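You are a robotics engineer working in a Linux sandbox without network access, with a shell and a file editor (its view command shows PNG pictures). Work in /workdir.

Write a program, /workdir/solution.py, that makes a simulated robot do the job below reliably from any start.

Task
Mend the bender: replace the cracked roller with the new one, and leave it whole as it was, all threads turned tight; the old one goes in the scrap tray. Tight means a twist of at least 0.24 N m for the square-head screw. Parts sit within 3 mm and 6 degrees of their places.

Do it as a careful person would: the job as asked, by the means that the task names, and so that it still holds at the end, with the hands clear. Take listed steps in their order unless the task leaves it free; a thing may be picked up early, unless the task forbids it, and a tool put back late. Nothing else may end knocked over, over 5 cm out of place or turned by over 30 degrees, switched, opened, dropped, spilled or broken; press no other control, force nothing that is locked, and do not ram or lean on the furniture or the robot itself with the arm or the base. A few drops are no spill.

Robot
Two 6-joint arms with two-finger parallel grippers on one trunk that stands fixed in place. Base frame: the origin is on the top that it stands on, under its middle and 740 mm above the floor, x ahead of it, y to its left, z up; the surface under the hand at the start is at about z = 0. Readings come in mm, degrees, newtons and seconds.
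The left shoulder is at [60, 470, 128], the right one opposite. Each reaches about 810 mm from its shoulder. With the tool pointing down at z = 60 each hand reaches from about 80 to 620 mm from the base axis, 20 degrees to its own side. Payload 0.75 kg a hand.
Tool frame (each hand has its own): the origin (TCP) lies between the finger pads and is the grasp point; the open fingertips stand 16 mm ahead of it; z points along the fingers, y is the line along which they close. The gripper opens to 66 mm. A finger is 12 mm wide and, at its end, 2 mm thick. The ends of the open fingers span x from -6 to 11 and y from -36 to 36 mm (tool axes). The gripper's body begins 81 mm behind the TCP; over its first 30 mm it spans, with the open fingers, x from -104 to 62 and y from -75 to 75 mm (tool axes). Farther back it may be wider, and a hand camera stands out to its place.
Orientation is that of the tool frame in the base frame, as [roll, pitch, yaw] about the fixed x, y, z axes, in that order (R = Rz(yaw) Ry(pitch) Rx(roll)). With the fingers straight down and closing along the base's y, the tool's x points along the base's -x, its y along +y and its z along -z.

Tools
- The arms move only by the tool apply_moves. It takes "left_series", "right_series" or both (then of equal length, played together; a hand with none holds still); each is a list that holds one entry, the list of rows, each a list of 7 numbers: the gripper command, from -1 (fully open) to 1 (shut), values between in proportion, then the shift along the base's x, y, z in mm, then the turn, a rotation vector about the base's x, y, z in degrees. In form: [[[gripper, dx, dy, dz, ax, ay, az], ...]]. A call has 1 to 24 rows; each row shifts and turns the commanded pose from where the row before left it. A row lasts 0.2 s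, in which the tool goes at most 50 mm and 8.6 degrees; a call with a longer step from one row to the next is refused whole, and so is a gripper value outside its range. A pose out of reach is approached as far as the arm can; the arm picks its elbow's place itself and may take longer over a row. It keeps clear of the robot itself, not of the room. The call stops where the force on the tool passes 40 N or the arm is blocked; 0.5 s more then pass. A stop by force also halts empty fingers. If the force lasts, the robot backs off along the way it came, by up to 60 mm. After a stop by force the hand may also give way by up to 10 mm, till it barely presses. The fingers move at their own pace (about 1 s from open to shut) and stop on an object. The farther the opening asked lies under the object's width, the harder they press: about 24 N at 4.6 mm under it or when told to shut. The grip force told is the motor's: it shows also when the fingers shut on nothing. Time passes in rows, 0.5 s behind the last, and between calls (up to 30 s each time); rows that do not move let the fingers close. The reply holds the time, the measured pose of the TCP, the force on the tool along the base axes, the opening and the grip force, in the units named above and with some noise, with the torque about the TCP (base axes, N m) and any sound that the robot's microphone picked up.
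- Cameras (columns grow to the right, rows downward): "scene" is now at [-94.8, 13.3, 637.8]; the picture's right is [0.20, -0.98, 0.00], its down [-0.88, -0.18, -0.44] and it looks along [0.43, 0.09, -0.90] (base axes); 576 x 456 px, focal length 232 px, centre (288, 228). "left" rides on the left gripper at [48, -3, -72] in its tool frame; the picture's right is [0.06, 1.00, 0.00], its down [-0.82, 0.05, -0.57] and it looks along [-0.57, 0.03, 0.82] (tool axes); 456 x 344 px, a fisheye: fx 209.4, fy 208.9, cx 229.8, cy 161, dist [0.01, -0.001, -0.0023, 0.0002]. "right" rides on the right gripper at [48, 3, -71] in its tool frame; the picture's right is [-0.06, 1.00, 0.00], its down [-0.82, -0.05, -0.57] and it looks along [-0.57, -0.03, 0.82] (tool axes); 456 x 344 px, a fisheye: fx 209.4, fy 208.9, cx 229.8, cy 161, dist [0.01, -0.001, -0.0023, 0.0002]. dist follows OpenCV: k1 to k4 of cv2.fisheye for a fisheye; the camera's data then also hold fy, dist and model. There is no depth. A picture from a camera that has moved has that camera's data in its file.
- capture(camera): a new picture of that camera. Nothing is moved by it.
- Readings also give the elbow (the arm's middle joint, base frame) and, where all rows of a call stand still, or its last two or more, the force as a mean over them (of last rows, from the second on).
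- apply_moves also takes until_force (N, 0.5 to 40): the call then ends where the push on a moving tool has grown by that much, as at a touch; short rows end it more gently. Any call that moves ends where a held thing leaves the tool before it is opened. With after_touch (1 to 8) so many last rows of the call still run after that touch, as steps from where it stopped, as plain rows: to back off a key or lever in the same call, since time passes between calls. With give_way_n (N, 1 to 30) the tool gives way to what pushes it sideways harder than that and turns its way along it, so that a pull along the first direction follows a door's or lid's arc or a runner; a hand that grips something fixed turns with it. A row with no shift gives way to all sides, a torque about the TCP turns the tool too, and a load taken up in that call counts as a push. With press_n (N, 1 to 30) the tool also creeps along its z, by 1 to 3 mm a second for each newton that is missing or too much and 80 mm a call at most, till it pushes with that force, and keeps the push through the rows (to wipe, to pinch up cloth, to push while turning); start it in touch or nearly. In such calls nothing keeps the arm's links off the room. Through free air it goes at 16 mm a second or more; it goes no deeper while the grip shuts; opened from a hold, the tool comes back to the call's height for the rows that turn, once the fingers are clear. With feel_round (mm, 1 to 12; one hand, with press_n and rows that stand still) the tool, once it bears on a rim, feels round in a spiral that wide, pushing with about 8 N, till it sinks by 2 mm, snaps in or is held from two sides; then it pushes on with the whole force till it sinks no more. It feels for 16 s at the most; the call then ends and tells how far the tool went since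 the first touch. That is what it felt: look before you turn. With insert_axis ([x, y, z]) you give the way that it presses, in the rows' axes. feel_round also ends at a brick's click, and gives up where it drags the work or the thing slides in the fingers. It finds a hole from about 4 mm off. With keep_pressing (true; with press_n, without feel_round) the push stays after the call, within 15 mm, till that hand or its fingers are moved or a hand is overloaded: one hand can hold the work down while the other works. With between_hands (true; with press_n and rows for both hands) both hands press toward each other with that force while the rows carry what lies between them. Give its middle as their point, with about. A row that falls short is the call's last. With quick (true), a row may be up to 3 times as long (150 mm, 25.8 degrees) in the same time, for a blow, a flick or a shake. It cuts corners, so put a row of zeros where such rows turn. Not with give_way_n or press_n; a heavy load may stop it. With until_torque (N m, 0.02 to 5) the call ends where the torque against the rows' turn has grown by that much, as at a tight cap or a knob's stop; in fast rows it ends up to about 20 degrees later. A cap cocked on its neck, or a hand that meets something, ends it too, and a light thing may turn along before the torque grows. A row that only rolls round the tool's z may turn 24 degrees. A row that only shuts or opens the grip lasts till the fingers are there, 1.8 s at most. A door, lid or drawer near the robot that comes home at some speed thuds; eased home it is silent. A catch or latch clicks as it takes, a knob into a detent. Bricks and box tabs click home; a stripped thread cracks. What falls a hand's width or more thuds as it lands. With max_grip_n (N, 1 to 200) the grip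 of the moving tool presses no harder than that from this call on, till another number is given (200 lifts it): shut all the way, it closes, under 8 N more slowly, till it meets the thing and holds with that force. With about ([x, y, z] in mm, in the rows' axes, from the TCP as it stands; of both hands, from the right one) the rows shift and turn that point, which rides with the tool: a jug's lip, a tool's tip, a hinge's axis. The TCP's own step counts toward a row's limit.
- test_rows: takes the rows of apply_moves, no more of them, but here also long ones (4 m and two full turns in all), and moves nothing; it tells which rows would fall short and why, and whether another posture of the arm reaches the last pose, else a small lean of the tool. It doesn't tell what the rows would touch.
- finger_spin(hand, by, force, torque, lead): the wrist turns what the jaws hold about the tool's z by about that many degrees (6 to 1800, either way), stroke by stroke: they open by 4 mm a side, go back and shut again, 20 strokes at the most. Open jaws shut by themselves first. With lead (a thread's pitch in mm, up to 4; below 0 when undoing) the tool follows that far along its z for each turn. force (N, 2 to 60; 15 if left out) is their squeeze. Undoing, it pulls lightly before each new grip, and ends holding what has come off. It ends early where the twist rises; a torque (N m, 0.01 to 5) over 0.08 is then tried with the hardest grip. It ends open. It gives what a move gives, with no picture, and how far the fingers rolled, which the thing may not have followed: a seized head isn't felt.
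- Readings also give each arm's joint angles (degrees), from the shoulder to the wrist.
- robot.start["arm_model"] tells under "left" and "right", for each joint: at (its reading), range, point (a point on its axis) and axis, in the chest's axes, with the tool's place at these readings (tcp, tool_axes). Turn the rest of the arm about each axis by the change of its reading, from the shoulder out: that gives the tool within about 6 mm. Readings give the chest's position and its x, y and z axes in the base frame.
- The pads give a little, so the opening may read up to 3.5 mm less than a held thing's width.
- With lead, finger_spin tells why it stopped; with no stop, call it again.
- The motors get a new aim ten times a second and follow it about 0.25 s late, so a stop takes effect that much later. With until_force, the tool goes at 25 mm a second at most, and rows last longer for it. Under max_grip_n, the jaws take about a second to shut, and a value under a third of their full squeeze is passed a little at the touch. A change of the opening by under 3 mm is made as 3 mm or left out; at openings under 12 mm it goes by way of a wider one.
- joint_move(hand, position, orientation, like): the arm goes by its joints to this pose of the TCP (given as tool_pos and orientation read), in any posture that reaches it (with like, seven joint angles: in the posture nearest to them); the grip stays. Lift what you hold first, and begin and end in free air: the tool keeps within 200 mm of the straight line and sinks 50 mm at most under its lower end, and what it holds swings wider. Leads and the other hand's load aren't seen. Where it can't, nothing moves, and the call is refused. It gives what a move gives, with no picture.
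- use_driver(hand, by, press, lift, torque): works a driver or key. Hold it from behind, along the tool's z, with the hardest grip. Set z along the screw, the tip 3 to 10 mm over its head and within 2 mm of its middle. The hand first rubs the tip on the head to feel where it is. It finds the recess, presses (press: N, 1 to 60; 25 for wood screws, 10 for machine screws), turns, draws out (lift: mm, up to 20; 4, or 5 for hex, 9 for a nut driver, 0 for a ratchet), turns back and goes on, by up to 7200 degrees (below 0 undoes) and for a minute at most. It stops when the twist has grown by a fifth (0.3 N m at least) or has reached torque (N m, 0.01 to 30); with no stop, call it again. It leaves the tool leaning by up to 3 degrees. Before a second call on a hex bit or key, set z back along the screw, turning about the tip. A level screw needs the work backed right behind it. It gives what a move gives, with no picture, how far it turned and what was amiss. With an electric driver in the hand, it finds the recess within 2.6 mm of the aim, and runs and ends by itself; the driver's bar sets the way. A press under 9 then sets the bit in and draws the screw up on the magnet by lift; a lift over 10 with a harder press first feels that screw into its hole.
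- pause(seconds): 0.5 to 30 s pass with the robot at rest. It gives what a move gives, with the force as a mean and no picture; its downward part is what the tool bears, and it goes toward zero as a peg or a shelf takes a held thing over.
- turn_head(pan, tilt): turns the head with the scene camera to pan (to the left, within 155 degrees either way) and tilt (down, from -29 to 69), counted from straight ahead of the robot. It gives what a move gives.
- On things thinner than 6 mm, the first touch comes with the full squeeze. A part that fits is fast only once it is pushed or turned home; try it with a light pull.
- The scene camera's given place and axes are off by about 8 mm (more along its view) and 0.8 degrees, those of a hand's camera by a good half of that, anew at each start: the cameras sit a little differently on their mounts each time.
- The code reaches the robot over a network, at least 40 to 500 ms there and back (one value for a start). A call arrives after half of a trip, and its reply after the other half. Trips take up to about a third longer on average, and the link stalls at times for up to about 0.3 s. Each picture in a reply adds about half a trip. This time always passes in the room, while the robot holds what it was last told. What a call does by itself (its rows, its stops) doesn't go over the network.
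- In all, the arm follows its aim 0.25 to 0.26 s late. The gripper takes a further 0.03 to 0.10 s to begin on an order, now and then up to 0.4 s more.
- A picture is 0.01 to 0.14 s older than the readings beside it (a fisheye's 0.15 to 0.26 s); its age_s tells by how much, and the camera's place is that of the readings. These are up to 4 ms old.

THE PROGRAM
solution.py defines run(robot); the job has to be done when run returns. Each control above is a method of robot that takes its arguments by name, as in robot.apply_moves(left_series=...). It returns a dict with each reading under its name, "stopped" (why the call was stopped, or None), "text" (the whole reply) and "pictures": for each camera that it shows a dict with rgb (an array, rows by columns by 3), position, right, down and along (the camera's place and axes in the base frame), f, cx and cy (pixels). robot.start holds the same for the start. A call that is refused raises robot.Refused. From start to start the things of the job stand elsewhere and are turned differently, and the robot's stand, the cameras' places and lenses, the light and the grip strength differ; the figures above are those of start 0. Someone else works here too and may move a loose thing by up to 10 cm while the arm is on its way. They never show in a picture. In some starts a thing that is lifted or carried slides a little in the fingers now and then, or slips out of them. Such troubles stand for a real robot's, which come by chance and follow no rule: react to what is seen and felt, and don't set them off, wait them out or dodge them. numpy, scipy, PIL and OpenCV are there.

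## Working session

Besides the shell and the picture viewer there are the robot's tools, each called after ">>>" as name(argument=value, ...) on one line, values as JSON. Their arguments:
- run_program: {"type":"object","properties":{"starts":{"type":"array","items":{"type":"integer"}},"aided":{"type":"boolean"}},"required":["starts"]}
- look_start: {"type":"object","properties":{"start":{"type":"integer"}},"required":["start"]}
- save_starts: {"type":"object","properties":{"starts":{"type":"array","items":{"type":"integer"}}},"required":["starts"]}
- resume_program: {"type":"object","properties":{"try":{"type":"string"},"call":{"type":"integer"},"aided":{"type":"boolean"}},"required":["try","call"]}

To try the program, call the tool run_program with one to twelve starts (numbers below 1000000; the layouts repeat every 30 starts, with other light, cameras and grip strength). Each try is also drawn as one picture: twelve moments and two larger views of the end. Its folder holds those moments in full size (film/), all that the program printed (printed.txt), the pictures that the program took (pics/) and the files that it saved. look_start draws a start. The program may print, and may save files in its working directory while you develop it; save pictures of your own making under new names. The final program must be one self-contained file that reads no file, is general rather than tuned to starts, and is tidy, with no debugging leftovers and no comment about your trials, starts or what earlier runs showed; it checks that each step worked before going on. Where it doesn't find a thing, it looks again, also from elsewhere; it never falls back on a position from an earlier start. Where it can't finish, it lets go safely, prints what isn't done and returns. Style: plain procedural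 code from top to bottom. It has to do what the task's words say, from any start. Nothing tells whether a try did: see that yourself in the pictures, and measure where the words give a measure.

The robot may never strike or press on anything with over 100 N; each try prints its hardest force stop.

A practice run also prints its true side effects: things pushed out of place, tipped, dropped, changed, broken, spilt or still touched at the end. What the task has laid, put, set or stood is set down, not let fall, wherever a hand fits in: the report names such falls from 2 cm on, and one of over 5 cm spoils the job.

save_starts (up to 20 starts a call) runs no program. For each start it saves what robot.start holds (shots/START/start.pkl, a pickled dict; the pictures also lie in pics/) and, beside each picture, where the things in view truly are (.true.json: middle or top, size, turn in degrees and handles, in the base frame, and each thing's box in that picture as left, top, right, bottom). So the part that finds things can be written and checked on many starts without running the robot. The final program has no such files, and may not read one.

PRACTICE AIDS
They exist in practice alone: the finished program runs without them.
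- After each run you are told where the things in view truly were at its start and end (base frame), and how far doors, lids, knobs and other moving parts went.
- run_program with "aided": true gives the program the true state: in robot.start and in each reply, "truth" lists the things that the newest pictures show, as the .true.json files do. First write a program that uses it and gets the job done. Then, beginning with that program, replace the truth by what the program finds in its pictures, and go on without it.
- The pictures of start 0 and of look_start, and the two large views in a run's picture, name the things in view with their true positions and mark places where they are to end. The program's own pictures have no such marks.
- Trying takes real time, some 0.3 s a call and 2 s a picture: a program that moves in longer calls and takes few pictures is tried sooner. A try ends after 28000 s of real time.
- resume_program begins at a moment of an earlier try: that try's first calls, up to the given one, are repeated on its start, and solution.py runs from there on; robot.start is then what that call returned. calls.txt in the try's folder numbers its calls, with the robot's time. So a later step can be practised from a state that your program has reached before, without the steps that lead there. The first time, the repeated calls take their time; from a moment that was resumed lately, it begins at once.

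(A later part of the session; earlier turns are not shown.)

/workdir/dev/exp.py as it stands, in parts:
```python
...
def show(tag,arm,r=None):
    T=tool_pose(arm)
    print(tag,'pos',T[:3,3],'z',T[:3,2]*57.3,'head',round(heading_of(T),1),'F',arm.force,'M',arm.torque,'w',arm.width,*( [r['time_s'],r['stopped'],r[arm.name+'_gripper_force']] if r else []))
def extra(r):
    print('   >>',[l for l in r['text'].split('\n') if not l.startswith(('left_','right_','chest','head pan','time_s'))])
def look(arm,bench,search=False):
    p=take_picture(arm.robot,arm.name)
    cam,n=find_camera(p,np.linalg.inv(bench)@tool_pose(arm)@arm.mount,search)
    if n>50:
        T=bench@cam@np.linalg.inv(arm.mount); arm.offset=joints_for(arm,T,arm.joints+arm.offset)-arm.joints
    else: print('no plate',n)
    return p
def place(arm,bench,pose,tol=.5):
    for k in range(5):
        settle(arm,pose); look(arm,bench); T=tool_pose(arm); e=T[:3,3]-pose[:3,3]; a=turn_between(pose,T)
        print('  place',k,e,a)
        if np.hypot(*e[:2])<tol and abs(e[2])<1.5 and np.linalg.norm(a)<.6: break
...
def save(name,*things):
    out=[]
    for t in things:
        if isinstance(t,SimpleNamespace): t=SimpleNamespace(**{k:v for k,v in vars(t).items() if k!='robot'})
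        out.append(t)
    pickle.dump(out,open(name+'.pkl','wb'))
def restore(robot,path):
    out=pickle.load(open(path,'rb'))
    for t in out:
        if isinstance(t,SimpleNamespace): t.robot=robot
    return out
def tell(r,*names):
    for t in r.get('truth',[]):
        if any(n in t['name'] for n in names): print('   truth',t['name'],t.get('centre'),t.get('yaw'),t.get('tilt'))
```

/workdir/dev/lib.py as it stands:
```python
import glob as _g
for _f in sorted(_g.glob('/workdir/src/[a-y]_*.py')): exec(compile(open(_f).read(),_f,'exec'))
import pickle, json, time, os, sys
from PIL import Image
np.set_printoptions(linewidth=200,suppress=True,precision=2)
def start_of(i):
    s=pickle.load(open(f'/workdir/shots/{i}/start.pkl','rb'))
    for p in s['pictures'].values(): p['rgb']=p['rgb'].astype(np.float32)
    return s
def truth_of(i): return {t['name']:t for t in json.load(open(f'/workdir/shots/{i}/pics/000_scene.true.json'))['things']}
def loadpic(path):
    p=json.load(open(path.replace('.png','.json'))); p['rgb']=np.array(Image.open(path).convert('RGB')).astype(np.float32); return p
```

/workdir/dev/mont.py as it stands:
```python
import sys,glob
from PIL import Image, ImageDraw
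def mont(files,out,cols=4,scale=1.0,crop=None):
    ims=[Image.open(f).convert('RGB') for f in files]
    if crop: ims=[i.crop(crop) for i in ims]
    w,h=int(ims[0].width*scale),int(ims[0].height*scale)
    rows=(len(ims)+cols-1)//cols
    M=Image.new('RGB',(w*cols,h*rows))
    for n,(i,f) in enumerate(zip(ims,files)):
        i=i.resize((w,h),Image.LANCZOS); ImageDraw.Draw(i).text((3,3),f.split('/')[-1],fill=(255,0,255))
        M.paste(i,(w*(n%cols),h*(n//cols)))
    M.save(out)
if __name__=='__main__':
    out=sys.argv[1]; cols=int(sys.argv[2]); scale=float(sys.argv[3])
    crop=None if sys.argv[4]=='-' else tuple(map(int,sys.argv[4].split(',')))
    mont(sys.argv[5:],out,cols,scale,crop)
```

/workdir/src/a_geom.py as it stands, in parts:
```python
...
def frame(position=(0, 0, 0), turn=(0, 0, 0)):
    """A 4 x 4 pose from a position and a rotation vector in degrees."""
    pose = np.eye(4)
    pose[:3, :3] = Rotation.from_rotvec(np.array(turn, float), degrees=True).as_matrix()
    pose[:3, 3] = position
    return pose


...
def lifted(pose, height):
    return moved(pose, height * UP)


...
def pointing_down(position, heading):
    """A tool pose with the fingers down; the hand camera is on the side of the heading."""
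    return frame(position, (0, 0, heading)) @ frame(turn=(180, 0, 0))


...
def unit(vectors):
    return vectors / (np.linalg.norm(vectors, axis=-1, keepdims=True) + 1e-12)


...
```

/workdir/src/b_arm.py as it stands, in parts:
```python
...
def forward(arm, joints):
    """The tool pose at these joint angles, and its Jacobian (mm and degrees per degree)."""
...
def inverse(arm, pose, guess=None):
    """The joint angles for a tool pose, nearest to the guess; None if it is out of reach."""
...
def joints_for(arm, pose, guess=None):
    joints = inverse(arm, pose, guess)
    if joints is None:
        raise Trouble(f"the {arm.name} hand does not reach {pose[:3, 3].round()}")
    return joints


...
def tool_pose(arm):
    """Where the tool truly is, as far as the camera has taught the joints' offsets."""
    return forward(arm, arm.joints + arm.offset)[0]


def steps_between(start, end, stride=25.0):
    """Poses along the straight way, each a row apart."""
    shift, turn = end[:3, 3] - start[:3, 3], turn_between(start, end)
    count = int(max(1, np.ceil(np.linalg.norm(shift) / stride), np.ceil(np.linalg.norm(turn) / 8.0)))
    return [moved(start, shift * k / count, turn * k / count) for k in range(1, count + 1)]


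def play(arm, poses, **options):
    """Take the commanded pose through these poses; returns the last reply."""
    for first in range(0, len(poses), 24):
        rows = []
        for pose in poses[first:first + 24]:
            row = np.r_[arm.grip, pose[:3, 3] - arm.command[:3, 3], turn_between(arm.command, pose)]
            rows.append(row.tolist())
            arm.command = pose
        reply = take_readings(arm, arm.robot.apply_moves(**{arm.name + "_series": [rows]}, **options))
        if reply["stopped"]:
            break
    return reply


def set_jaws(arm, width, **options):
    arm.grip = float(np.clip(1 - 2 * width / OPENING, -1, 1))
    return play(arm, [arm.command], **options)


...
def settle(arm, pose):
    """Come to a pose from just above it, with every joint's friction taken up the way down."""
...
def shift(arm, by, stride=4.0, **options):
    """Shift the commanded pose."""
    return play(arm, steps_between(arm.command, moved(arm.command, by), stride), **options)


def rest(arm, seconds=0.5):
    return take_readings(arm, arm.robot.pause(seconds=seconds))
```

```bash
cd /workdir && cat runs/011_start9/printed.txt | head -40; cat runs/011_start9/calls.txt | tail -15; ls runs/011_start9/pics | tail -8
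```

```text
0 [  60.07   28.88   73.06   -0.04   78.03 -119.96]
90 [ 60.05  28.9   73.02  -0.02  78.11 -29.99]
180 [60.04 28.87 73.08  0.05 78.07 59.99]
270 [ 60.06  28.85  73.12   0.03  77.99 150.01]
  place 0 [-0.58  3.26  4.56] [-0.39  1.08  0.32]
  place 1 [ 0.55 -0.06 -0.68] [0.04 0.14 0.02]
  place 2 [-0.46 -2.38  1.46] [ 0.05 -0.2  -0.06]
  place 3 [0.3  2.   0.31] [0.01 0.05 0.01]
  place 4 [-0.31 -1.55 -0.33] [ 0.04 -0.13 -0.  ]
down pos [303.59  42.91  75.22] z [ -0.02   0.11 -57.3 ] head 89.8 F [ 0.86 -1.23  2.44] M [ 0.11  0.05 -0.04] w 23.9 24.3 None 0.1
grip pos [304.88  43.1   75.33] z [  0.06   0.03 -57.3 ] head 89.5 F [ 0.46 -0.32  4.1 ] M [ 0.01 -0.08  0.01] w 10.6 25.3 None 33.3
turned pos [304.78  48.19  75.52] z [  1.37   1.88 -57.25] head -90.8 F [-3.9 11.   1.9] M [ 0.08  0.2  -0.04] w 11.0 27.6 None 33.0
pull pos [304.79  48.19  75.53] z [  1.38   1.95 -57.25] head -90.3 F [-3.2 10.7  1.5] M [-0.27  0.27 -0.02] w 11.0 28.4 None 33.3
   truth square-head screw [305.0, 45.0, 56.0] 90.0 0
   truth square-head screw [305.0, 45.0, 56.0] 85.0 0
grip pos [305.    46.63  73.07] z [ -0.07   0.74 -57.3 ] head 89.7 F [-1.33  4.41 -0.28] M [-0.08 -0.06  0.01] w 16.3 34.0 None 33.3
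turned pos [304.57  44.54  73.62] z [  1.55   1.66 -57.25] head -91.3 F [-1.1  3.9 -0.2] M [-0.2   0.04  0.01] w 16.3 36.3 None 33.2
pull pos [304.68  44.55  73.6 ] z [  1.47   1.75 -57.25] head -90.7 F [-1.1  3.8 -1.1] M [-0.2  -0.24  0.02] w 16.3 37.1 None 33.1
   truth square-head screw [305.0, 45.0, 56.0] -96.0 0
   truth square-head screw [305.0, 45.0, 56.0] -99.0 0
grip pos [304.69  45.55  73.53] z [ -0.25   0.86 -57.29] head 89.7 F [-3.03  6.26 -0.64] M [-0.15 -0.07 -0.03] w 16.3 42.3 None 33.0
turned pos [304.63  46.03  73.96] z [  1.59   1.95 -57.24] head -91.1 F [-1.6  6.7 -3.4] M [-0.08  0.07 -0.03] w 16.3 44.6 None 32.7
pull pos [304.65  45.95  74.05] z [  1.51   2.13 -57.24] head -90.4 F [-2.1  6.6 -4.6] M [-0.19 -0.18 -0.06] w 16.3 45.4 None 33.1
   truth square-head screw [305.0, 45.0, 57.0] 76.0 0
   truth square-head screw [305.0, 45.0, 57.0] 61.0 0
grip pos [304.61  46.44  73.36] z [ -0.16   0.84 -57.29] head 89.8 F [-1.75  5.41 -0.68] M [-0.12 -0.16  0.06] w 16.3 50.6 None 33.1
turned pos [304.58  44.23  74.03] z [  1.57   1.75 -57.25] head -91.1 F [-0.1  3.6 -4.7] M [-0.25  0.05  0.  ] w 16.3 53.0 None 32.9
pull pos [304.58  44.23  74.03] z [  1.57   1.74 -57.25] head -90.8 F [-0.8  1.6 -5.4] M [-0.25 -0.02 -0.06] w 16.3 53.8 None 33.2
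   truth square-head screw [305.0, 45.0, 57.0] -111.0 0
   truth square-head screw [305.0, 45.0, 57.0] -116.0 0
grip pos [305.09  46.36  71.82] z [ -0.35   0.98 -57.29] head 89.6 F [-0.66  3.5  -0.75] M [-0.15 -0.08  0.  ] w 16.3 59.0 None 32.9
turned pos [304.48  44.51  72.36] z [  1.67   1.82 -57.25] head -90.8 F [ 0.2  1.2 -2.1] M [-0.18  0.04  0.  ] w 16.3 61.3 None 32.5
pull pos [304.48  44.4   72.37] z [  1.68   1.9  -57.24] head -90.4 F [ 0.5  2.  -2.9] M [-0.34 -0.03  0.05] w 16.3 62.1 None 32.5
   truth square-head screw [305.0, 45.0, 58.0] 73.0 0
   truth square-head screw [305.0, 45.0, 58.0] 73.0 0
grip pos [304.91  46.95  72.05] z [ -0.25   0.95 -57.29] head 89.8 F [-0.92  3.8  -0.64] M [-0.09 -0.09 -0.01] w 16.3 67.3 None 32.9
turned pos [304.55  44.42  72.73] z [  1.64   1.54 -57.26] head -91.1 F [ 1.7 -1.3 -0.9] M [-0.11  0.   -0.04] w 16.3 69.6 None 32.7
pull pos [304.55  44.42  72.83] z [  1.64   1.53 -57.26] head -90.8 F [ 1.8 -2.3 -5.1] M [-0.27 -0.23 -0.05] w 16.3 70.4 None 32.9
   truth square-head screw [305.0, 45.0, 59.0] -105.0 0
   truth square-head screw [305.0, 45.0, 59.0] -105.0 0
75 86.3 s apply_moves
76 87.0 s apply_moves
77 87.1 s capture
78 87.8 s apply_moves
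79 88.8 s apply_moves
80 91.2 s apply_moves
81 91.2 s capture
82 92.2 s apply_moves
83 94.6 s apply_moves
84 95.3 s apply_moves
85 95.4 s capture
86 96.2 s apply_moves
87 97.1 s apply_moves
88 99.5 s apply_moves
89 99.5 s capture
091_left.json
091_left.png
096_left.json
096_left.png
100_left.json
100_left.png
105_left.json
105_left.png
```

```bash
cd /workdir
cat > solution.py <<'EOF'
exec(open('/workdir/dev/exp.py').read())
def aim(cam_pos,target,mount,up=(0,0,1)):
    z=unit(np.array(target,float)-cam_pos); x=unit(np.cross(z,up)); y=np.cross(z,x)
    C=frame(cam_pos); C[:3,:3]=np.c_[x,y,z]; return C@np.linalg.inv(mount)
def run(robot):
    L,R,bench=restore(robot,'/workdir/runs/011_start9/st.pkl'); P=bench[:3,3]
    shift(L,(0,0,30)); set_jaws(L,56)
    place(L,bench,pointing_down(P+[0,0,90],90)@frame((-2.5,0,0)))
    shift(L,(0,0,-24)); show('down',L,rest(L))
    r=set_jaws(L,0); show('grip',L,r)
    shift(L,(0,0,50)); show('up',L,rest(L)); tell(robot.capture(camera='left'),'screw','disc')
    S=P+[-110,0,0]
    go(L,pointing_down(S+[0,0,100],90)); rest(L);robot.capture(camera='left')
    settle(L,pointing_down(S+[0,0,40],90)); show('above',L)
    for k in range(6):
        r=shift(L,(0,0,-4)); show('lower',L,r); tell(robot.capture(camera='left'),'screw','disc')
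    set_jaws(L,56); rest(L); tell(robot.capture(camera='left'),'screw','disc')
    shift(L,(0,0,30)); rest(L); tell(robot.capture(camera='left'),'screw','disc')
    go(L,pointing_down(S+[0,0,120],90))
    for h,z in ((90,120),(90,80),(180,80),(0,80)):
        go(L,pointing_down(P+[0,0,z],h)); rest(L,1); look(L,bench)
    save('st',L,R,bench)
EOF
```

```text
(no output)
```

>>> resume_program(try="runs/011_start9", call=88, aided=true)

```text
start 9: the program ran to its end; ended at 159 s after 53 calls; force stops 2, the hardest at 52 N; side effects: none; picture: runs/012_start9/film.png
truly, at the start (base frame, mm): new roller middle [135.0, -165.0, 11.0], turned 180.0 degrees; bending lever middle [305.0, -50.0, 32.0], turned -90.0 degrees; cover disc middle [305.0, 45.0, 51.0], turned -90.0 degrees; square-head screw middle [305.0, 45.0, 55.0], turned -90.0 degrees; cracked roller middle [305.0, 45.0, 23.0], turned -90.0 degrees; bender scrap top [306.0, 317.0, 4.0], turned -82.0 degrees; box key middle [290.0, -339.0, 63.0], turned -79.0 degrees; scrap tray middle [306.0, 317.0, 18.0], turned -82.0 degrees; leaflet middle [608.0, -157.0, 133.0], turned -102.0 degrees; key stand middle [290.0, -339.0, 14.0], turned -79.0 degrees
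truly, at the end (base frame, mm): new roller middle [135.0, -165.0, 11.0], turned 180.0 degrees; bending lever middle [305.0, -50.0, 32.0], turned -90.0 degrees; cover disc middle [306.0, 46.0, 51.0], turned 72.0 degrees; square-head screw middle [305.0, 45.0, 60.0], turned -148.0 degrees; cracked roller middle [305.0, 45.0, 23.0], turned -90.0 degrees; bender scrap top [306.0, 317.0, 4.0], turned -82.0 degrees; box key middle [290.0, -339.0, 63.0], turned -79.0 degrees; key stand middle [290.0, -339.0, 14.0], turned -79.0 degrees; scrap tray middle [306.0, 317.0, 18.0], turned -82.0 degrees; leaflet middle [608.0, -157.0, 133.0], turned -102.0 degrees
 [-0.86  0.59 -0.09] [-0.    0.07 -0.13]
  place 3 [ 1.91 -0.06 -0.95] [0.04 0.03 0.23]
  place 4 [-0.04 -0.47 -0.67] [ 0.16 -0.1  -0.2 ]
down pos [303.85  42.97  66.22] z [  0.13   0.12 -57.3 ] head 89.5 F [ 1.25 -1.53  2.29] M [ 0.17  0.09 -0.02] w 56.2 118.8 None 0.1
grip pos [303.75  43.08  65.9 ] z [  0.03   0.13 -57.3 ] head 89.5 F [ 0.08 -0.17  4.81] M [0.05 0.   0.  ] w 36.9 120.7 None 32.7
up pos [304.97  47.65  73.98] z [ -0.27   1.78 -57.27] head 89.9 F [ 2.61 -2.56  4.59] M [0.14 0.09 0.02] w 16.3 123.9 None 33.4
   truth cover disc [304.0, 45.0, 51.0] 75.0 0
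   truth square-head screw [305.0, 45.0, 60.0] 77.0 0
above pos [238.04  44.58  28.72] z [  1.42  -0.98 -57.27] head 90.2 F [ 3.7  3.6 35.5] M [ 0.58 -0.14 -0.02] w 0.0
lower pos [233.    46.02  16.86] z [  0.55  -0.12 -57.3 ] head 89.9 F [ 2.2  5.1 28.9] M [ 0.38  0.   -0.04] w 0.0 130.3 None 26.1
   truth cover disc [306.0, 46.0, 51.0] 72.0 0
   truth square-head screw [305.0, 45.0, 60.0] -148.0 0
lower pos [233.    46.02  16.86] z [  0.55  -0.12 -57.3 ] head 89.9 F [ 0.5  8.5 36.1] M [ 0.5  -0.04  0.  ] w 0.0 131.1 None 25.8
   truth cover disc [306.0, 46.0, 51.0] 72.0 0
   truth square-head screw [305.0, 45.0, 60.0] -148.0 0
lower pos [233.19  46.05  17.03] z [  0.44  -0.2  -57.3 ] head 89.9 F [ 0.7 -0.9  3.1] M [0.15 0.   0.04] w 0.0 132.2 stopped in row 1 (left hand): the force on the tool passed its limit at 43 N (the readings are from after the stop); the commanded pose is now the measured one 25.9
   truth cover disc [306.0, 46.0, 51.0] 72.0 0
   truth square-head screw [305.0, 45.0, 60.0] -148.0 0
lower pos [233.17  46.03  17.04] z [  0.53  -0.31 -57.3 ] head 89.9 F [ 0.1 -0.4  9.5] M [0.26 0.06 0.01] w 0.0 133.2 None 25.6
   truth cover disc [306.0, 46.0, 51.0] 72.0 0
   truth square-head screw [305.0, 45.0, 60.0] -148.0 0
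lower pos [233.06  46.01  17.07] z [  0.63  -0.33 -57.3 ] head 89.9 F [-2.3  5.5 11.5] M [0.32 0.13 0.  ] w 0.0 134.0 None 25.9
   truth cover disc [306.0, 46.0, 51.0] 72.0 0
   truth square-head screw [305.0, 45.0, 60.0] -148.0 0
lower pos [233.05  46.11  16.96] z [  0.61  -0.43 -57.3 ] head 89.9 F [-3.   5.6 19.1] M [0.48 0.19 0.03] w 0.0 134.9 None 25.5
   truth cover disc [306.0, 46.0, 51.0] 72.0 0
   truth square-head screw [305.0, 45.0, 60.0] -148.0 0
   truth cover disc [306.0, 46.0, 51.0] 72.0 0
   truth square-head screw [305.0, 45.0, 60.0] -148.0 0
   truth cover disc [306.0, 46.0, 51.0] 72.0 0
   truth square-head screw [305.0, 45.0, 60.0] -148.0 0
```

```bash
cd /workdir && head -12 runs/012_start9/printed.txt; cat runs/012_start9/calls.txt | sed -n 86,125p; ls runs/012_start9/pics runs/012_start9/film | tr '\n' ' '
```

```text
  place 0 [-0.04  2.6   2.99] [-0.13 -0.1   0.19]
  place 1 [-0.29 -1.62 -0.66] [ 0.05  0.12 -0.14]
  place 2 [-0.86  0.59 -0.09] [-0.    0.07 -0.13]
  place 3 [ 1.91 -0.06 -0.95] [0.04 0.03 0.23]
  place 4 [-0.04 -0.47 -0.67] [ 0.16 -0.1  -0.2 ]
down pos [303.85  42.97  66.22] z [  0.13   0.12 -57.3 ] head 89.5 F [ 1.25 -1.53  2.29] M [ 0.17  0.09 -0.02] w 56.2 118.8 None 0.1
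grip pos [303.75  43.08  65.9 ] z [  0.03   0.13 -57.3 ] head 89.5 F [ 0.08 -0.17  4.81] M [0.05 0.   0.  ] w 36.9 120.7 None 32.7
up pos [304.97  47.65  73.98] z [ -0.27   1.78 -57.27] head 89.9 F [ 2.61 -2.56  4.59] M [0.14 0.09 0.02] w 16.3 123.9 None 33.4
   truth cover disc [304.0, 45.0, 51.0] 75.0 0
   truth square-head screw [305.0, 45.0, 60.0] 77.0 0
above pos [238.04  44.58  28.72] z [  1.42  -0.98 -57.27] head 90.2 F [ 3.7  3.6 35.5] M [ 0.58 -0.14 -0.02] w 0.0
lower pos [233.    46.02  16.86] z [  0.55  -0.12 -57.3 ] head 89.9 F [ 2.2  5.1 28.9] M [ 0.38  0.   -0.04] w 0.0 130.3 None 26.1
86 96.2 s apply_moves
87 97.1 s apply_moves
88 99.5 s apply_moves
89 101.7 s apply_moves
90 102.8 s apply_moves
91 105.2 s apply_moves
92 105.2 s capture
93 107.9 s apply_moves
94 107.9 s capture
95 110.5 s apply_moves
96 110.6 s capture
97 113.2 s apply_moves
98 113.2 s capture
99 115.9 s apply_moves
100 115.9 s capture
101 117.7 s apply_moves
102 118.8 s pause
103 120.7 s apply_moves
104 122.8 s apply_moves
105 123.9 s pause
106 123.9 s capture
107 125.8 s apply_moves
108 126.9 s pause
109 126.9 s capture
110 129.5 s apply_moves
111 130.3 s apply_moves
112 130.3 s capture
113 131.1 s apply_moves
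114 131.2 s capture
115 132.2 s apply_moves
116 132.2 s capture
117 133.2 s apply_moves
118 133.2 s capture
119 134.0 s apply_moves
120 134.1 s capture
121 134.9 s apply_moves
122 134.9 s capture
123 136.2 s apply_moves
124 137.3 s pause
125 137.3 s capture
runs/012_start9/film: 00_0s.png 01_12s.png 02_28s.png 03_41s.png 04_53s.png 05_66s.png 06_84s.png 07_97s.png 08_111s.png 09_124s.png 10_148s.png 11_159s.png  runs/012_start9/pics: 110_left.json 110_left.png 112_left.json 112_left.png 115_left.json 115_left.png 117_left.json 117_left.png 119_left.json 119_left.png 126_left.json 126_left.png 130_left.json 130_left.png 133_left.json 133_left.png 136_left.json 136_left.png 138_left.json 138_left.png 140_left.json 140_left.png 142_left.json 142_left.png 144_left.json 144_left.png 147_left.json 147_left.png 151_left.json 151_left.png 155_left.json 155_left.png 159_left.json 159_left.png 162_left.json 162_left.png 166_left.json 166_left.png 
```

View /workdir/runs/012_start9/film.png

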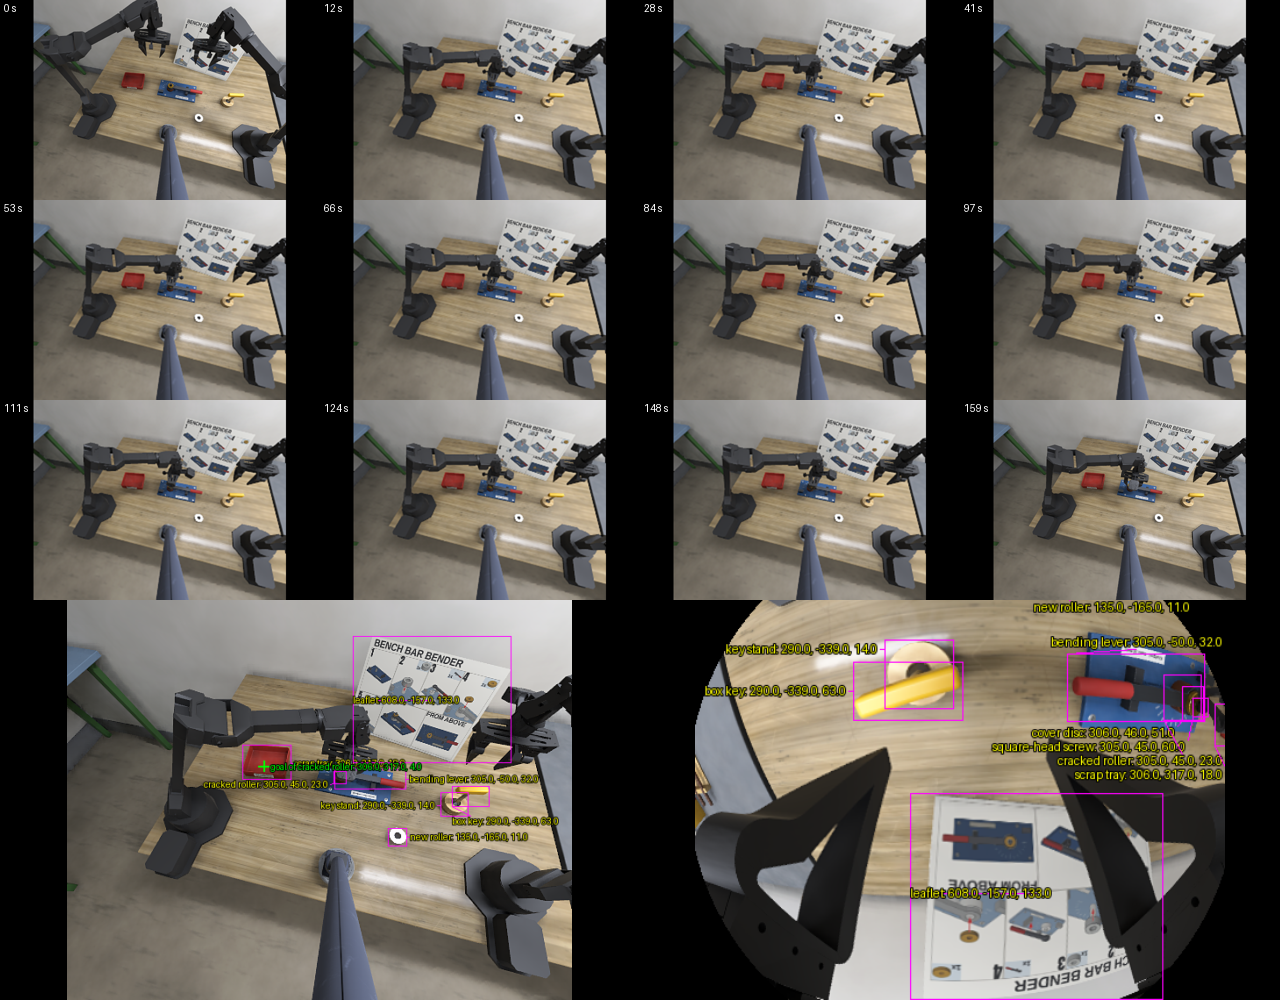

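```bash
cd /workdir && python - <<'EOF'
s=open('src/b_arm.py').read()
s=s.replace('''        if reply["stopped"]:
            break
''','''        if reply["stopped"]:
            arm.command = arm.read
            break
''')
open('src/b_arm.py','w').write(s)
EOF
cat > solution.py <<'EOF'
exec(open('/workdir/dev/exp.py').read())
def run(robot):
    L,R,bench=restore(robot,'/workdir/runs/011_start9/st.pkl'); P=bench[:3,3]
    shift(L,(0,0,30)); set_jaws(L,56)
    place(L,bench,pointing_down(P+[0,0,90],90)@frame((-2.5,0,0)),1.0)
    shift(L,(0,0,-25)); show('down',L,rest(L))
    r=set_jaws(L,0); show('grip',L,r)
    for k in range(12):
        r=shift(L,(0,0,3)); show('up',L,r); tell(robot.capture(camera='left'),'screw','disc')
        if r['stopped']: extra(r); break
    save('st',L,R,bench)
EOF
```

```text
(no output)
```

>>> resume_program(try="runs/011_start9", call=88, aided=true)

```text
start 9: the program ran to its end; ended at 130 s after 39 calls; force stops 0; side effects: bender disc is still touched; picture: runs/013_start9/film.png
truly, at the start (base frame, mm): new roller middle [135.0, -165.0, 11.0], turned 180.0 degrees; bending lever middle [305.0, -50.0, 32.0], turned -90.0 degrees; cover disc middle [305.0, 45.0, 51.0], turned -90.0 degrees; square-head screw middle [305.0, 45.0, 55.0], turned -90.0 degrees; cracked roller middle [305.0, 45.0, 23.0], turned -90.0 degrees; bender scrap top [306.0, 317.0, 4.0], turned -82.0 degrees; box key middle [290.0, -339.0, 63.0], turned -79.0 degrees; scrap tray middle [306.0, 317.0, 18.0], turned -82.0 degrees; leaflet middle [608.0, -157.0, 133.0], turned -102.0 degrees; key stand middle [290.0, -339.0, 14.0], turned -79.0 degrees
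truly, at the end (base frame, mm): new roller middle [135.0, -165.0, 11.0], turned 180.0 degrees; bending lever middle [305.0, -50.0, 32.0], turned -90.0 degrees; cover disc middle [302.0, 49.0, 68.0], turned 60.0 degrees; square-head screw middle [303.0, 49.0, 72.0], turned 76.0 degrees; cracked roller middle [305.0, 45.0, 23.0], turned -90.0 degrees; bender scrap top [306.0, 317.0, 4.0], turned -82.0 degrees; box key middle [290.0, -339.0, 63.0], turned -79.0 degrees; key stand middle [290.0, -339.0, 14.0], turned -79.0 degrees; scrap tray middle [306.0, 317.0, 18.0], turned -82.0 degrees; leaflet middle [608.0, -157.0, 133.0], turned -102.0 degrees
z [ -0.22   0.34 -57.3 ] head 89.8 F [-0.1  1.2 -3.7] M [-0.16 -0.14 -0.05] w 36.9 122.0 None 33.0
   truth cover disc [304.0, 46.0, 51.0] 60.0 0
   truth square-head screw [305.0, 45.0, 60.0] 75.0 0
up pos [304.25  43.63  65.6 ] z [ -0.3    0.45 -57.3 ] head 89.8 F [ 0.7  0.2 -4.2] M [-0.19 -0.13 -0.02] w 36.9 122.8 None 32.8
   truth cover disc [304.0, 46.0, 52.0] 60.0 0
   truth square-head screw [305.0, 45.0, 60.0] 75.0 0
up pos [304.07  43.73  66.42] z [ -0.29   0.55 -57.3 ] head 89.8 F [ 1.9 -2.7 -4.2] M [-0.27 -0.13  0.  ] w 36.9 123.6 None 33.3
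   truth cover disc [304.0, 46.0, 53.0] 60.0 0
   truth square-head screw [305.0, 45.0, 60.0] 75.0 0
up pos [304.1   43.54  68.4 ] z [ -0.37   0.66 -57.3 ] head 90.0 F [ 1.9 -1.7 -5.3] M [-0.25 -0.14 -0.01] w 36.9 124.5 None 32.8
   truth cover disc [304.0, 46.0, 55.0] 60.0 0
   truth square-head screw [305.0, 45.0, 60.0] 75.0 0
up pos [302.54  45.91  70.19] z [ -0.78   1.51 -57.27] head 89.9 F [-2.2  4.5 -2.5] M [-0.07 -0.11 -0.01] w 36.9 125.3 None 33.2
   truth cover disc [303.0, 49.0, 57.0] 60.0 2
   truth square-head screw [303.0, 49.0, 62.0] 76.0 2
up pos [302.38  46.34  71.77] z [ -0.96   1.73 -57.27] head 90.0 F [-1.7  3.6 -3.3] M [-0.11 -0.13  0.  ] w 36.9 126.1 None 33.1
   truth cover disc [302.0, 49.0, 58.0] 60.0 2
   truth square-head screw [303.0, 49.0, 63.0] 76.0 2
up pos [302.31  46.56  73.16] z [ -1.04   1.84 -57.26] head 90.0 F [-2.7  3.4 -3. ] M [-0.1  -0.11 -0.02] w 36.9 127.0 None 32.6
   truth cover disc [302.0, 49.0, 60.0] 60.0 2
   truth square-head screw [302.0, 49.0, 64.0] 76.0 2
up pos [302.14  46.97  74.57] z [ -1.12   2.05 -57.25] head 90.0 F [-1.5  2.3 -3.5] M [-0.12 -0.1   0.01] w 36.9 127.8 None 32.9
   truth cover disc [302.0, 50.0, 61.0] 60.0 2
   truth square-head screw [302.0, 50.0, 66.0] 76.0 2
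up pos [302.74  45.95  77.98] z [ -1.02   1.94 -57.26] head 90.1 F [-1.6  2.6 -3.2] M [-0.1  -0.08 -0.02] w 36.9 128.6 None 33.6
   truth cover disc [302.0, 49.0, 65.0] 60.0 2
   truth square-head screw [303.0, 49.0, 69.0] 76.0 2
up pos [302.47  45.97  80.27] z [ -1.1    2.06 -57.25] head 90.0 F [-1.3  2.4 -3.8] M [-0.1  -0.09 -0.02] w 36.9 129.5 None 33.4
   truth cover disc [302.0, 49.0, 67.0] 60.0 2
   truth square-head screw [303.0, 49.0, 71.0] 76.0 2
up pos [302.59  46.18  81.16] z [ -1.19   2.17 -57.25] head 90.0 F [-1.7  2.4 -3.3] M [-0.1  -0.07  0.  ] w 36.9 130.3 None 32.7
   truth cover disc [302.0, 49.0, 68.0] 60.0 2
   truth square-head screw [303.0, 49.0, 72.0] 76.0 2
```

```bash
cd /workdir && cat runs/013_start9/printed.txt | head -24
```

```text
  place 0 [-0.48  2.34  2.89] [-0.06  0.17 -0.07]
  place 1 [-0.36 -1.9  -0.51] [ 0.01 -0.01  0.18]
  place 2 [-0.17  1.02  0.28] [ 0.01  0.03 -0.05]
  place 3 [ 1.08 -0.47 -1.9 ] [ 0.09  0.01 -0.18]
  place 4 [ 1.14 -0.18  0.77] [ 0.04 -0.12  0.17]
down pos [305.01  43.67  65.36] z [  0.06   0.12 -57.3 ] head 89.8 F [ 1.3  -1.45  2.36] M [0.15 0.04 0.01] w 56.2 119.0 None 0.2
grip pos [304.61  43.58  63.75] z [ -0.03   0.22 -57.3 ] head 89.8 F [-0.37  1.22  2.1 ] M [-0.08 -0.07  0.01] w 36.9 120.4 None 32.9
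up pos [304.51  43.8   63.82] z [ -0.13   0.23 -57.3 ] head 89.8 F [-1.5  1.7 -1.1] M [-0.16 -0.12  0.01] w 36.9 121.1 None 33.1
   truth cover disc [305.0, 46.0, 51.0] 60.0 0
   truth square-head screw [305.0, 45.0, 60.0] 75.0 0
up pos [304.23  43.71  64.51] z [ -0.22   0.34 -57.3 ] head 89.8 F [-0.1  1.2 -3.7] M [-0.16 -0.14 -0.05] w 36.9 122.0 None 33.0
   truth cover disc [304.0, 46.0, 51.0] 60.0 0
   truth square-head screw [305.0, 45.0, 60.0] 75.0 0
up pos [304.25  43.63  65.6 ] z [ -0.3    0.45 -57.3 ] head 89.8 F [ 0.7  0.2 -4.2] M [-0.19 -0.13 -0.02] w 36.9 122.8 None 32.8
   truth cover disc [304.0, 46.0, 52.0] 60.0 0
   truth square-head screw [305.0, 45.0, 60.0] 75.0 0
up pos [304.07  43.73  66.42] z [ -0.29   0.55 -57.3 ] head 89.8 F [ 1.9 -2.7 -4.2] M [-0.27 -0.13  0.  ] w 36.9 123.6 None 33.3
   truth cover disc [304.0, 46.0, 53.0] 60.0 0
   truth square-head screw [305.0, 45.0, 60.0] 75.0 0
up pos [304.1   43.54  68.4 ] z [ -0.37   0.66 -57.3 ] head 90.0 F [ 1.9 -1.7 -5.3] M [-0.25 -0.14 -0.01] w 36.9 124.5 None 32.8
   truth cover disc [304.0, 46.0, 55.0] 60.0 0
   truth square-head screw [305.0, 45.0, 60.0] 75.0 0
up pos [302.54  45.91  70.19] z [ -0.78   1.51 -57.27] head 89.9 F [-2.2  4.5 -2.5] M [-0.07 -0.11 -0.01] w 36.9 125.3 None 33.2
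   truth cover disc [303.0, 49.0, 57.0] 60.0 2
```

```bash
cd /workdir && cat >> dev/exp.py <<'EOF'
def aim(cam_pos,target,mount,up=(0,0,1)):
    cam_pos=np.array(cam_pos,float); z=unit(np.array(target,float)-cam_pos); x=unit(np.cross(z,up)); y=np.cross(z,x)
    C=frame(cam_pos); C[:3,:3]=np.c_[x,y,z]; return C@np.linalg.inv(mount)
def roll(arm,angle,rise=0,step=20,**kw):
    n=int(np.ceil(abs(angle)/step)); c=arm.command
    return play(arm,[c@frame((0,0,-rise*k/n),(0,0,-angle*k/n)) for k in range(1,n+1)],**kw)
def rise(arm,h,stride=4):
    q=joints_for(arm,arm.command); J=forward(arm,q)[1]; d=np.linalg.solve(J,[0,0,1,0,0,0])
    s=np.where(np.abs(d)>.005,np.sign(d),0)
    c=forward(arm,q+2*PLAY*s)[0]
    return play(arm,steps_between(arm.command,c,12)+steps_between(c,lifted(c,h),stride))
EOF
cat > solution.py <<'EOF'
exec(open('/workdir/dev/exp.py').read())
def run(robot):
    L,R,bench=restore(robot,'/workdir/runs/013_start9/st.pkl'); P=bench[:3,3]
    shift(L,(0,0,40),8); show('up',L,rest(L)); look(L,bench)
    T=aim(P+[-40,-170,120],P+[0,0,40],R.mount); print(T,inverse(R,T))
    go(R,lifted(T,60)); go(R,T); rest(R,1); robot.capture(camera='right'); show('R',R)
    go(R,lifted(T,60)); go(R,pointing_down((300,-300,220),180))
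    S=P+[-110,0,0]
    go(L,pointing_down(S+[0,0,110],90)); rest(L); look(L,bench)
    settle(L,pointing_down(S+[0,0,40],90)); show('above',L)
    for k in range(7):
        r=shift(L,(0,0,-4)); show('lower',L,r); tell(robot.capture(camera='left'),'screw','disc')
    set_jaws(L,56); rest(L); tell(robot.capture(camera='left'),'screw','disc')
    rise(L,30); show('up',L,rest(L)); tell(robot.capture(camera='left'),'screw','disc')
    go(L,pointing_down(S+[0,0,120],90))
    for h,z in ((90,120),(90,75),(180,75),(0,75)):
        go(L,pointing_down(P+[0,0,z],h)); rest(L,1); look(L,bench)
    save('st',L,R,bench)
EOF
tail -3 runs/013_start9/calls.txt
```

```text
125 129.5 s capture
126 130.3 s apply_moves
127 130.4 s capture
```

>>> resume_program(try="runs/013_start9", call=126, aided=true)

```text
start 9: the program ran to its end; ended at 181 s after 46 calls; force stops 3, the hardest at 57 N; side effects: none; picture: runs/014_start9/film.png
truly, at the start (base frame, mm): new roller middle [135.0, -165.0, 11.0], turned 180.0 degrees; bending lever middle [305.0, -50.0, 32.0], turned -90.0 degrees; cover disc middle [305.0, 45.0, 51.0], turned -90.0 degrees; square-head screw middle [305.0, 45.0, 55.0], turned -90.0 degrees; cracked roller middle [305.0, 45.0, 23.0], turned -90.0 degrees; bender scrap top [306.0, 317.0, 4.0], turned -82.0 degrees; box key middle [290.0, -339.0, 63.0], turned -79.0 degrees; scrap tray middle [306.0, 317.0, 18.0], turned -82.0 degrees; leaflet middle [608.0, -157.0, 133.0], turned -102.0 degrees; key stand middle [290.0, -339.0, 14.0], turned -79.0 degrees
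truly, at the end (base frame, mm): new roller middle [135.0, -165.0, 11.0], turned 180.0 degrees; bending lever middle [304.0, -45.0, 35.0], turned -80.0 degrees; cover disc middle [194.0, 47.0, 4.0], turned 61.0 degrees; square-head screw middle [194.0, 48.0, 15.0], turned 77.0 degrees; cracked roller middle [305.0, 46.0, 23.0], turned -90.0 degrees; bender scrap top [306.0, 317.0, 4.0], turned -82.0 degrees; box key middle [290.0, -339.0, 63.0], turned -79.0 degrees; key stand middle [290.0, -339.0, 14.0], turned -79.0 degrees; scrap tray middle [306.0, 317.0, 18.0], turned -82.0 degrees; leaflet middle [608.0, -157.0, 133.0], turned -102.0 degrees
up pos [303.3   44.68 117.17] z [ -1.3    2.5  -57.23] head 90.6 F [-0.61  1.05 -4.36] M [-0.12 -0.03 -0.04] w 36.9 132.9 None 33.5
[[ -0.11   0.97   0.21 285.74]
 [ -0.17  -0.23   0.96 -48.3 ]
 [  0.98   0.07   0.19  86.82]
 [  0.     0.     0.     1.  ]] [ 51.57  34.87 130.94 154.68  88.08   2.24]
R pos [299.  -64.9 148.8] z [11.7  54.98 11.14] head -149.7 F [ 0.37 -1.24  0.53] M [-0.22 -0.1  -0.02] w 66.1
above pos [192.84  47.62  27.2 ] z [ -0.72   1.08 -57.29] head 90.0 F [ 1.  -1.1  1.5] M [0.09 0.03 0.02] w 36.9
lower pos [192.04  47.45  22.73] z [ -0.75   1.07 -57.29] head 90.0 F [ 0.3 -0.9  1.8] M [0.15 0.02 0.  ] w 36.9 151.0 None 33.1
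   truth cover disc [194.0, 49.0, 12.0] 60.0 5
   truth square-head screw [194.0, 48.0, 16.0] 77.0 5
lower pos [191.75  48.19  18.27] z [ -0.77   1.07 -57.28] head 89.9 F [ 0.6 -1.6  1.9] M [ 0.15  0.02 -0.03] w 36.9 151.8 None 32.9
   truth cover disc [193.0, 50.0, 7.0] 60.0 5
   truth square-head screw [193.0, 49.0, 15.0] 77.0 1
lower pos [191.77  47.69  16.4 ] z [ -0.71   0.86 -57.29] head 89.9 F [ 1.5 -0.7  7. ] M [ 0.09  0.01 -0.02] w 36.9 152.7 None 33.3
   truth cover disc [193.0, 49.0, 5.0] 60.0 5
   truth square-head screw [193.0, 49.0, 15.0] 77.0 0
lower pos [191.72  47.58  15.23] z [ -0.63   0.74 -57.29] head 89.9 F [ 0.1  0.6 10.7] M [ 0.13 -0.11  0.05] w 36.9 153.5 None 32.8
   truth cover disc [193.0, 49.0, 4.0] 60.0 1
   truth square-head screw [193.0, 49.0, 15.0] 77.0 0
lower pos [192.04  46.87  15.05] z [ -0.56   0.43 -57.3 ] head 90.0 F [-0.8  3.4 17.6] M [ 0.19 -0.28  0.08] w 36.9 154.3 None 32.9
   truth cover disc [194.0, 48.0, 4.0] 60.0 1
   truth square-head screw [193.0, 49.0, 15.0] 77.0 0
lower pos [192.02  46.67  15.05] z [ -0.57   0.32 -57.3 ] head 90.0 F [-2.2  6.5 24. ] M [ 0.35 -0.35  0.13] w 36.9 155.2 None 32.8
   truth cover disc [194.0, 48.0, 4.0] 60.0 1
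   truth square-head screw [193.0, 49.0, 15.0] 77.0 0
lower pos [192.33  45.53  14.99] z [ -0.4   -0.02 -57.3 ] head 90.3 F [-2.6 10.2 30.1] M [ 0.52 -0.44  0.17] w 36.9 156.0 None 33.0
   truth cover disc [194.0, 47.0, 4.0] 61.0 0
   truth square-head screw [194.0, 48.0, 15.0] 77.0 0
   truth cover disc [194.0, 47.0, 4.0] 61.0 0
   truth square-head screw [194.0, 48.0, 15.0] 77.0 0
up pos [189.33  36.77  58.17] z [ -0.67  -1.27 -57.28] head 90.9 F [-0.31  0.97 -3.3 ] M [-0.12 -0.02  0.04] w 56.2 162.0 None 0.0
   truth cover disc [194.0, 47.0, 4.0] 61.0 0
   truth square-head screw [194.0, 48.0, 15.0] 77.0 0
```

```bash
cd /workdir && cat runs/014_start9/printed.txt | head -14; ls runs/014_start9/pics/*.png; tail -2 runs/014_start9/calls.txt
```

```text
up pos [303.3   44.68 117.17] z [ -1.3    2.5  -57.23] head 90.6 F [-0.61  1.05 -4.36] M [-0.12 -0.03 -0.04] w 36.9 132.9 None 33.5
[[ -0.11   0.97   0.21 285.74]
 [ -0.17  -0.23   0.96 -48.3 ]
 [  0.98   0.07   0.19  86.82]
 [  0.     0.     0.     1.  ]] [ 51.57  34.87 130.94 154.68  88.08   2.24]
R pos [299.  -64.9 148.8] z [11.7  54.98 11.14] head -149.7 F [ 0.37 -1.24  0.53] M [-0.22 -0.1  -0.02] w 66.1
above pos [192.84  47.62  27.2 ] z [ -0.72   1.08 -57.29] head 90.0 F [ 1.  -1.1  1.5] M [0.09 0.03 0.02] w 36.9
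lower pos [192.04  47.45  22.73] z [ -0.75   1.07 -57.29] head 90.0 F [ 0.3 -0.9  1.8] M [0.15 0.02 0.  ] w 36.9 151.0 None 33.1
   truth cover disc [194.0, 49.0, 12.0] 60.0 5
   truth square-head screw [194.0, 48.0, 16.0] 77.0 5
lower pos [191.75  48.19  18.27] z [ -0.77   1.07 -57.28] head 89.9 F [ 0.6 -1.6  1.9] M [ 0.15  0.02 -0.03] w 36.9 151.8 None 32.9
   truth cover disc [193.0, 50.0, 7.0] 60.0 5
   truth square-head screw [193.0, 49.0, 15.0] 77.0 1
lower pos [191.77  47.69  16.4 ] z [ -0.71   0.86 -57.29] head 89.9 F [ 1.5 -0.7  7. ] M [ 0.09  0.01 -0.02] w 36.9 152.7 None 33.3
runs/014_start9/pics/153_left.png
runs/014_start9/pics/158_right.png
runs/014_start9/pics/164_left.png
runs/014_start9/pics/167_left.png
runs/014_start9/pics/169_left.png
runs/014_start9/pics/171_left.png
runs/014_start9/pics/173_left.png
runs/014_start9/pics/175_left.png
runs/014_start9/pics/177_left.png
runs/014_start9/pics/180_left.png
runs/014_start9/pics/183_left.png
runs/014_start9/pics/186_left.png
runs/014_start9/pics/191_left.png
runs/014_start9/pics/194_left.png
runs/014_start9/pics/198_left.png
runs/014_start9/pics/201_left.png
171 180.6 s pause
172 180.6 s capture
```

```bash
cd /workdir && python dev/mont.py pics/m.png 3 1.0 - runs/014_start9/pics/{153_left,158_right,186_left,191_left,194_left,198_left}.png; sed -n 127,172p runs/014_start9/calls.txt | tr '\n' ';'
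```

```text
127 131.9 s apply_moves;128 132.9 s pause;129 133.0 s capture;130 137.2 s apply_moves;131 138.4 s apply_moves;132 139.9 s pause;133 140.0 s capture;134 141.0 s apply_moves;135 144.9 s apply_moves;136 146.5 s apply_moves;137 147.6 s pause;138 147.6 s capture;139 150.2 s apply_moves;140 151.0 s apply_moves;141 151.0 s capture;142 151.8 s apply_moves;143 151.9 s capture;144 152.7 s apply_moves;145 152.7 s capture;146 153.5 s apply_moves;147 153.5 s capture;148 154.3 s apply_moves;149 154.4 s capture;150 155.2 s apply_moves;151 155.2 s capture;152 156.0 s apply_moves;153 156.1 s capture;154 157.0 s apply_moves;155 158.1 s pause;156 158.1 s capture;157 160.9 s apply_moves;158 162.0 s pause;159 162.0 s capture;160 163.2 s apply_moves;161 164.8 s apply_moves;162 166.3 s pause;163 166.3 s capture;164 167.4 s apply_moves;165 168.9 s pause;166 169.0 s capture;167 172.0 s apply_moves;168 173.5 s pause;169 173.6 s capture;170 179.0 s apply_moves;171 180.6 s pause;172 180.6 s capture;
```

View /workdir/pics/m.png

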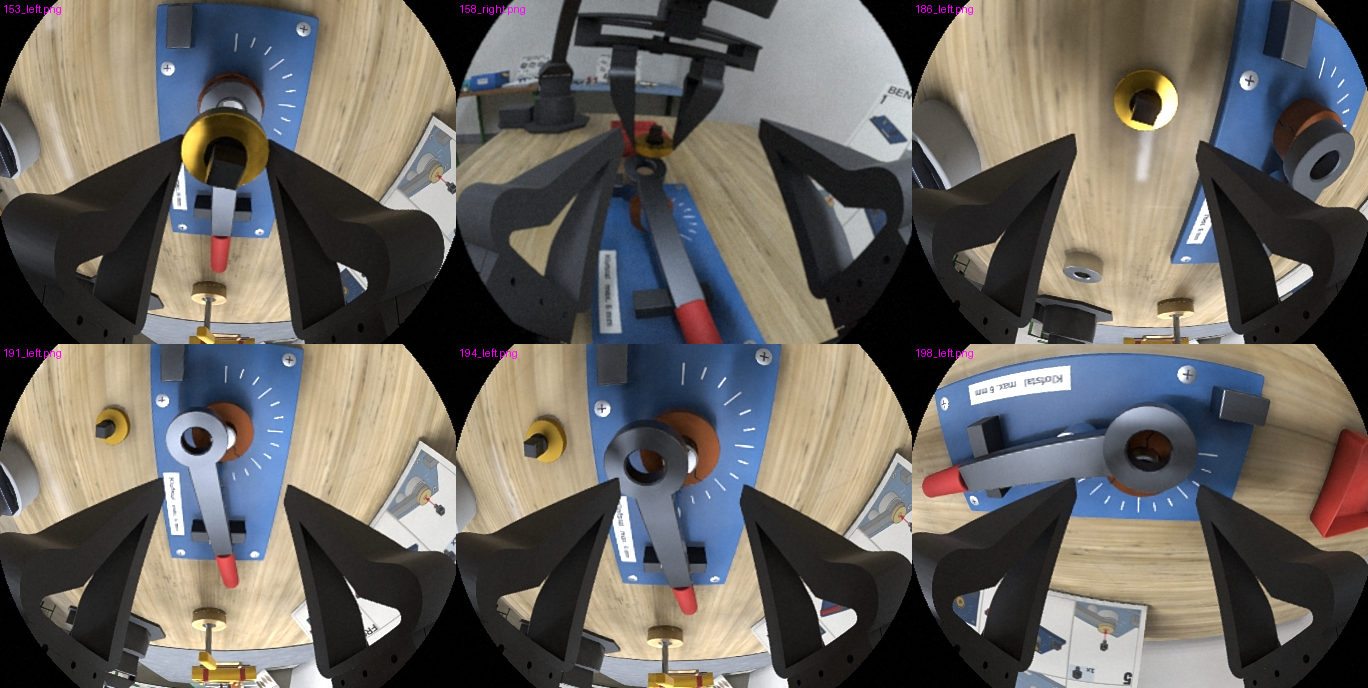

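```bash
cd /workdir && cat > solution.py <<'EOF'
exec(open('/workdir/dev/exp.py').read())
def run(robot):
    L,R,bench=restore(robot,'/workdir/runs/013_start9/st.pkl'); P=bench[:3,3]
    shift(L,(0,0,40),8); show('up',L,rest(L)); look(L,bench)
    S=P+[-110,40,0]
    go(L,pointing_down(S+[0,0,110],90)); rest(L); look(L,bench)
    settle(L,pointing_down(S+[0,0,40],90)); show('above',L)
    z=tool_pose(L)[2,3]; shift(L,(0,0,14-z)); show('set',L)
    set_jaws(L,56); rise(L,60)
    for h,z in ((90,120),(90,75),(180,75)):
        go(L,pointing_down(P+[0,0,z],h)); rest(L,1); look(L,bench)
    go(L,pointing_down((250,260,200),180))
    G=pointing_down(P+[0,-75,130],270); print('reach',inverse(R,G),inverse(R,pointing_down(P+[0,-75,130],90)))
    go(R,pointing_down((300,-200,220),270)); go(R,G); rest(R,1); look(R,bench,True); show('R',R)
    set_jaws(R,50)
    place(R,bench,pointing_down(P+[0,-75,80],270),1.0)
    shift(R,(0,0,-30)); show('down',R,rest(R))
    save('st',L,R,bench)
    r=set_jaws(R,0); show('grip',R,r); robot.capture(camera='right')
    rise(R,2); show('up',R)
    for k in range(8):
        r=shift(R,(0,0,5)); show('up',R,r); tell(robot.capture(camera='right'),'lever')
        if r['stopped']: extra(r); break
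    save('st2',L,R,bench)
EOF
```

```text
(no output)
```

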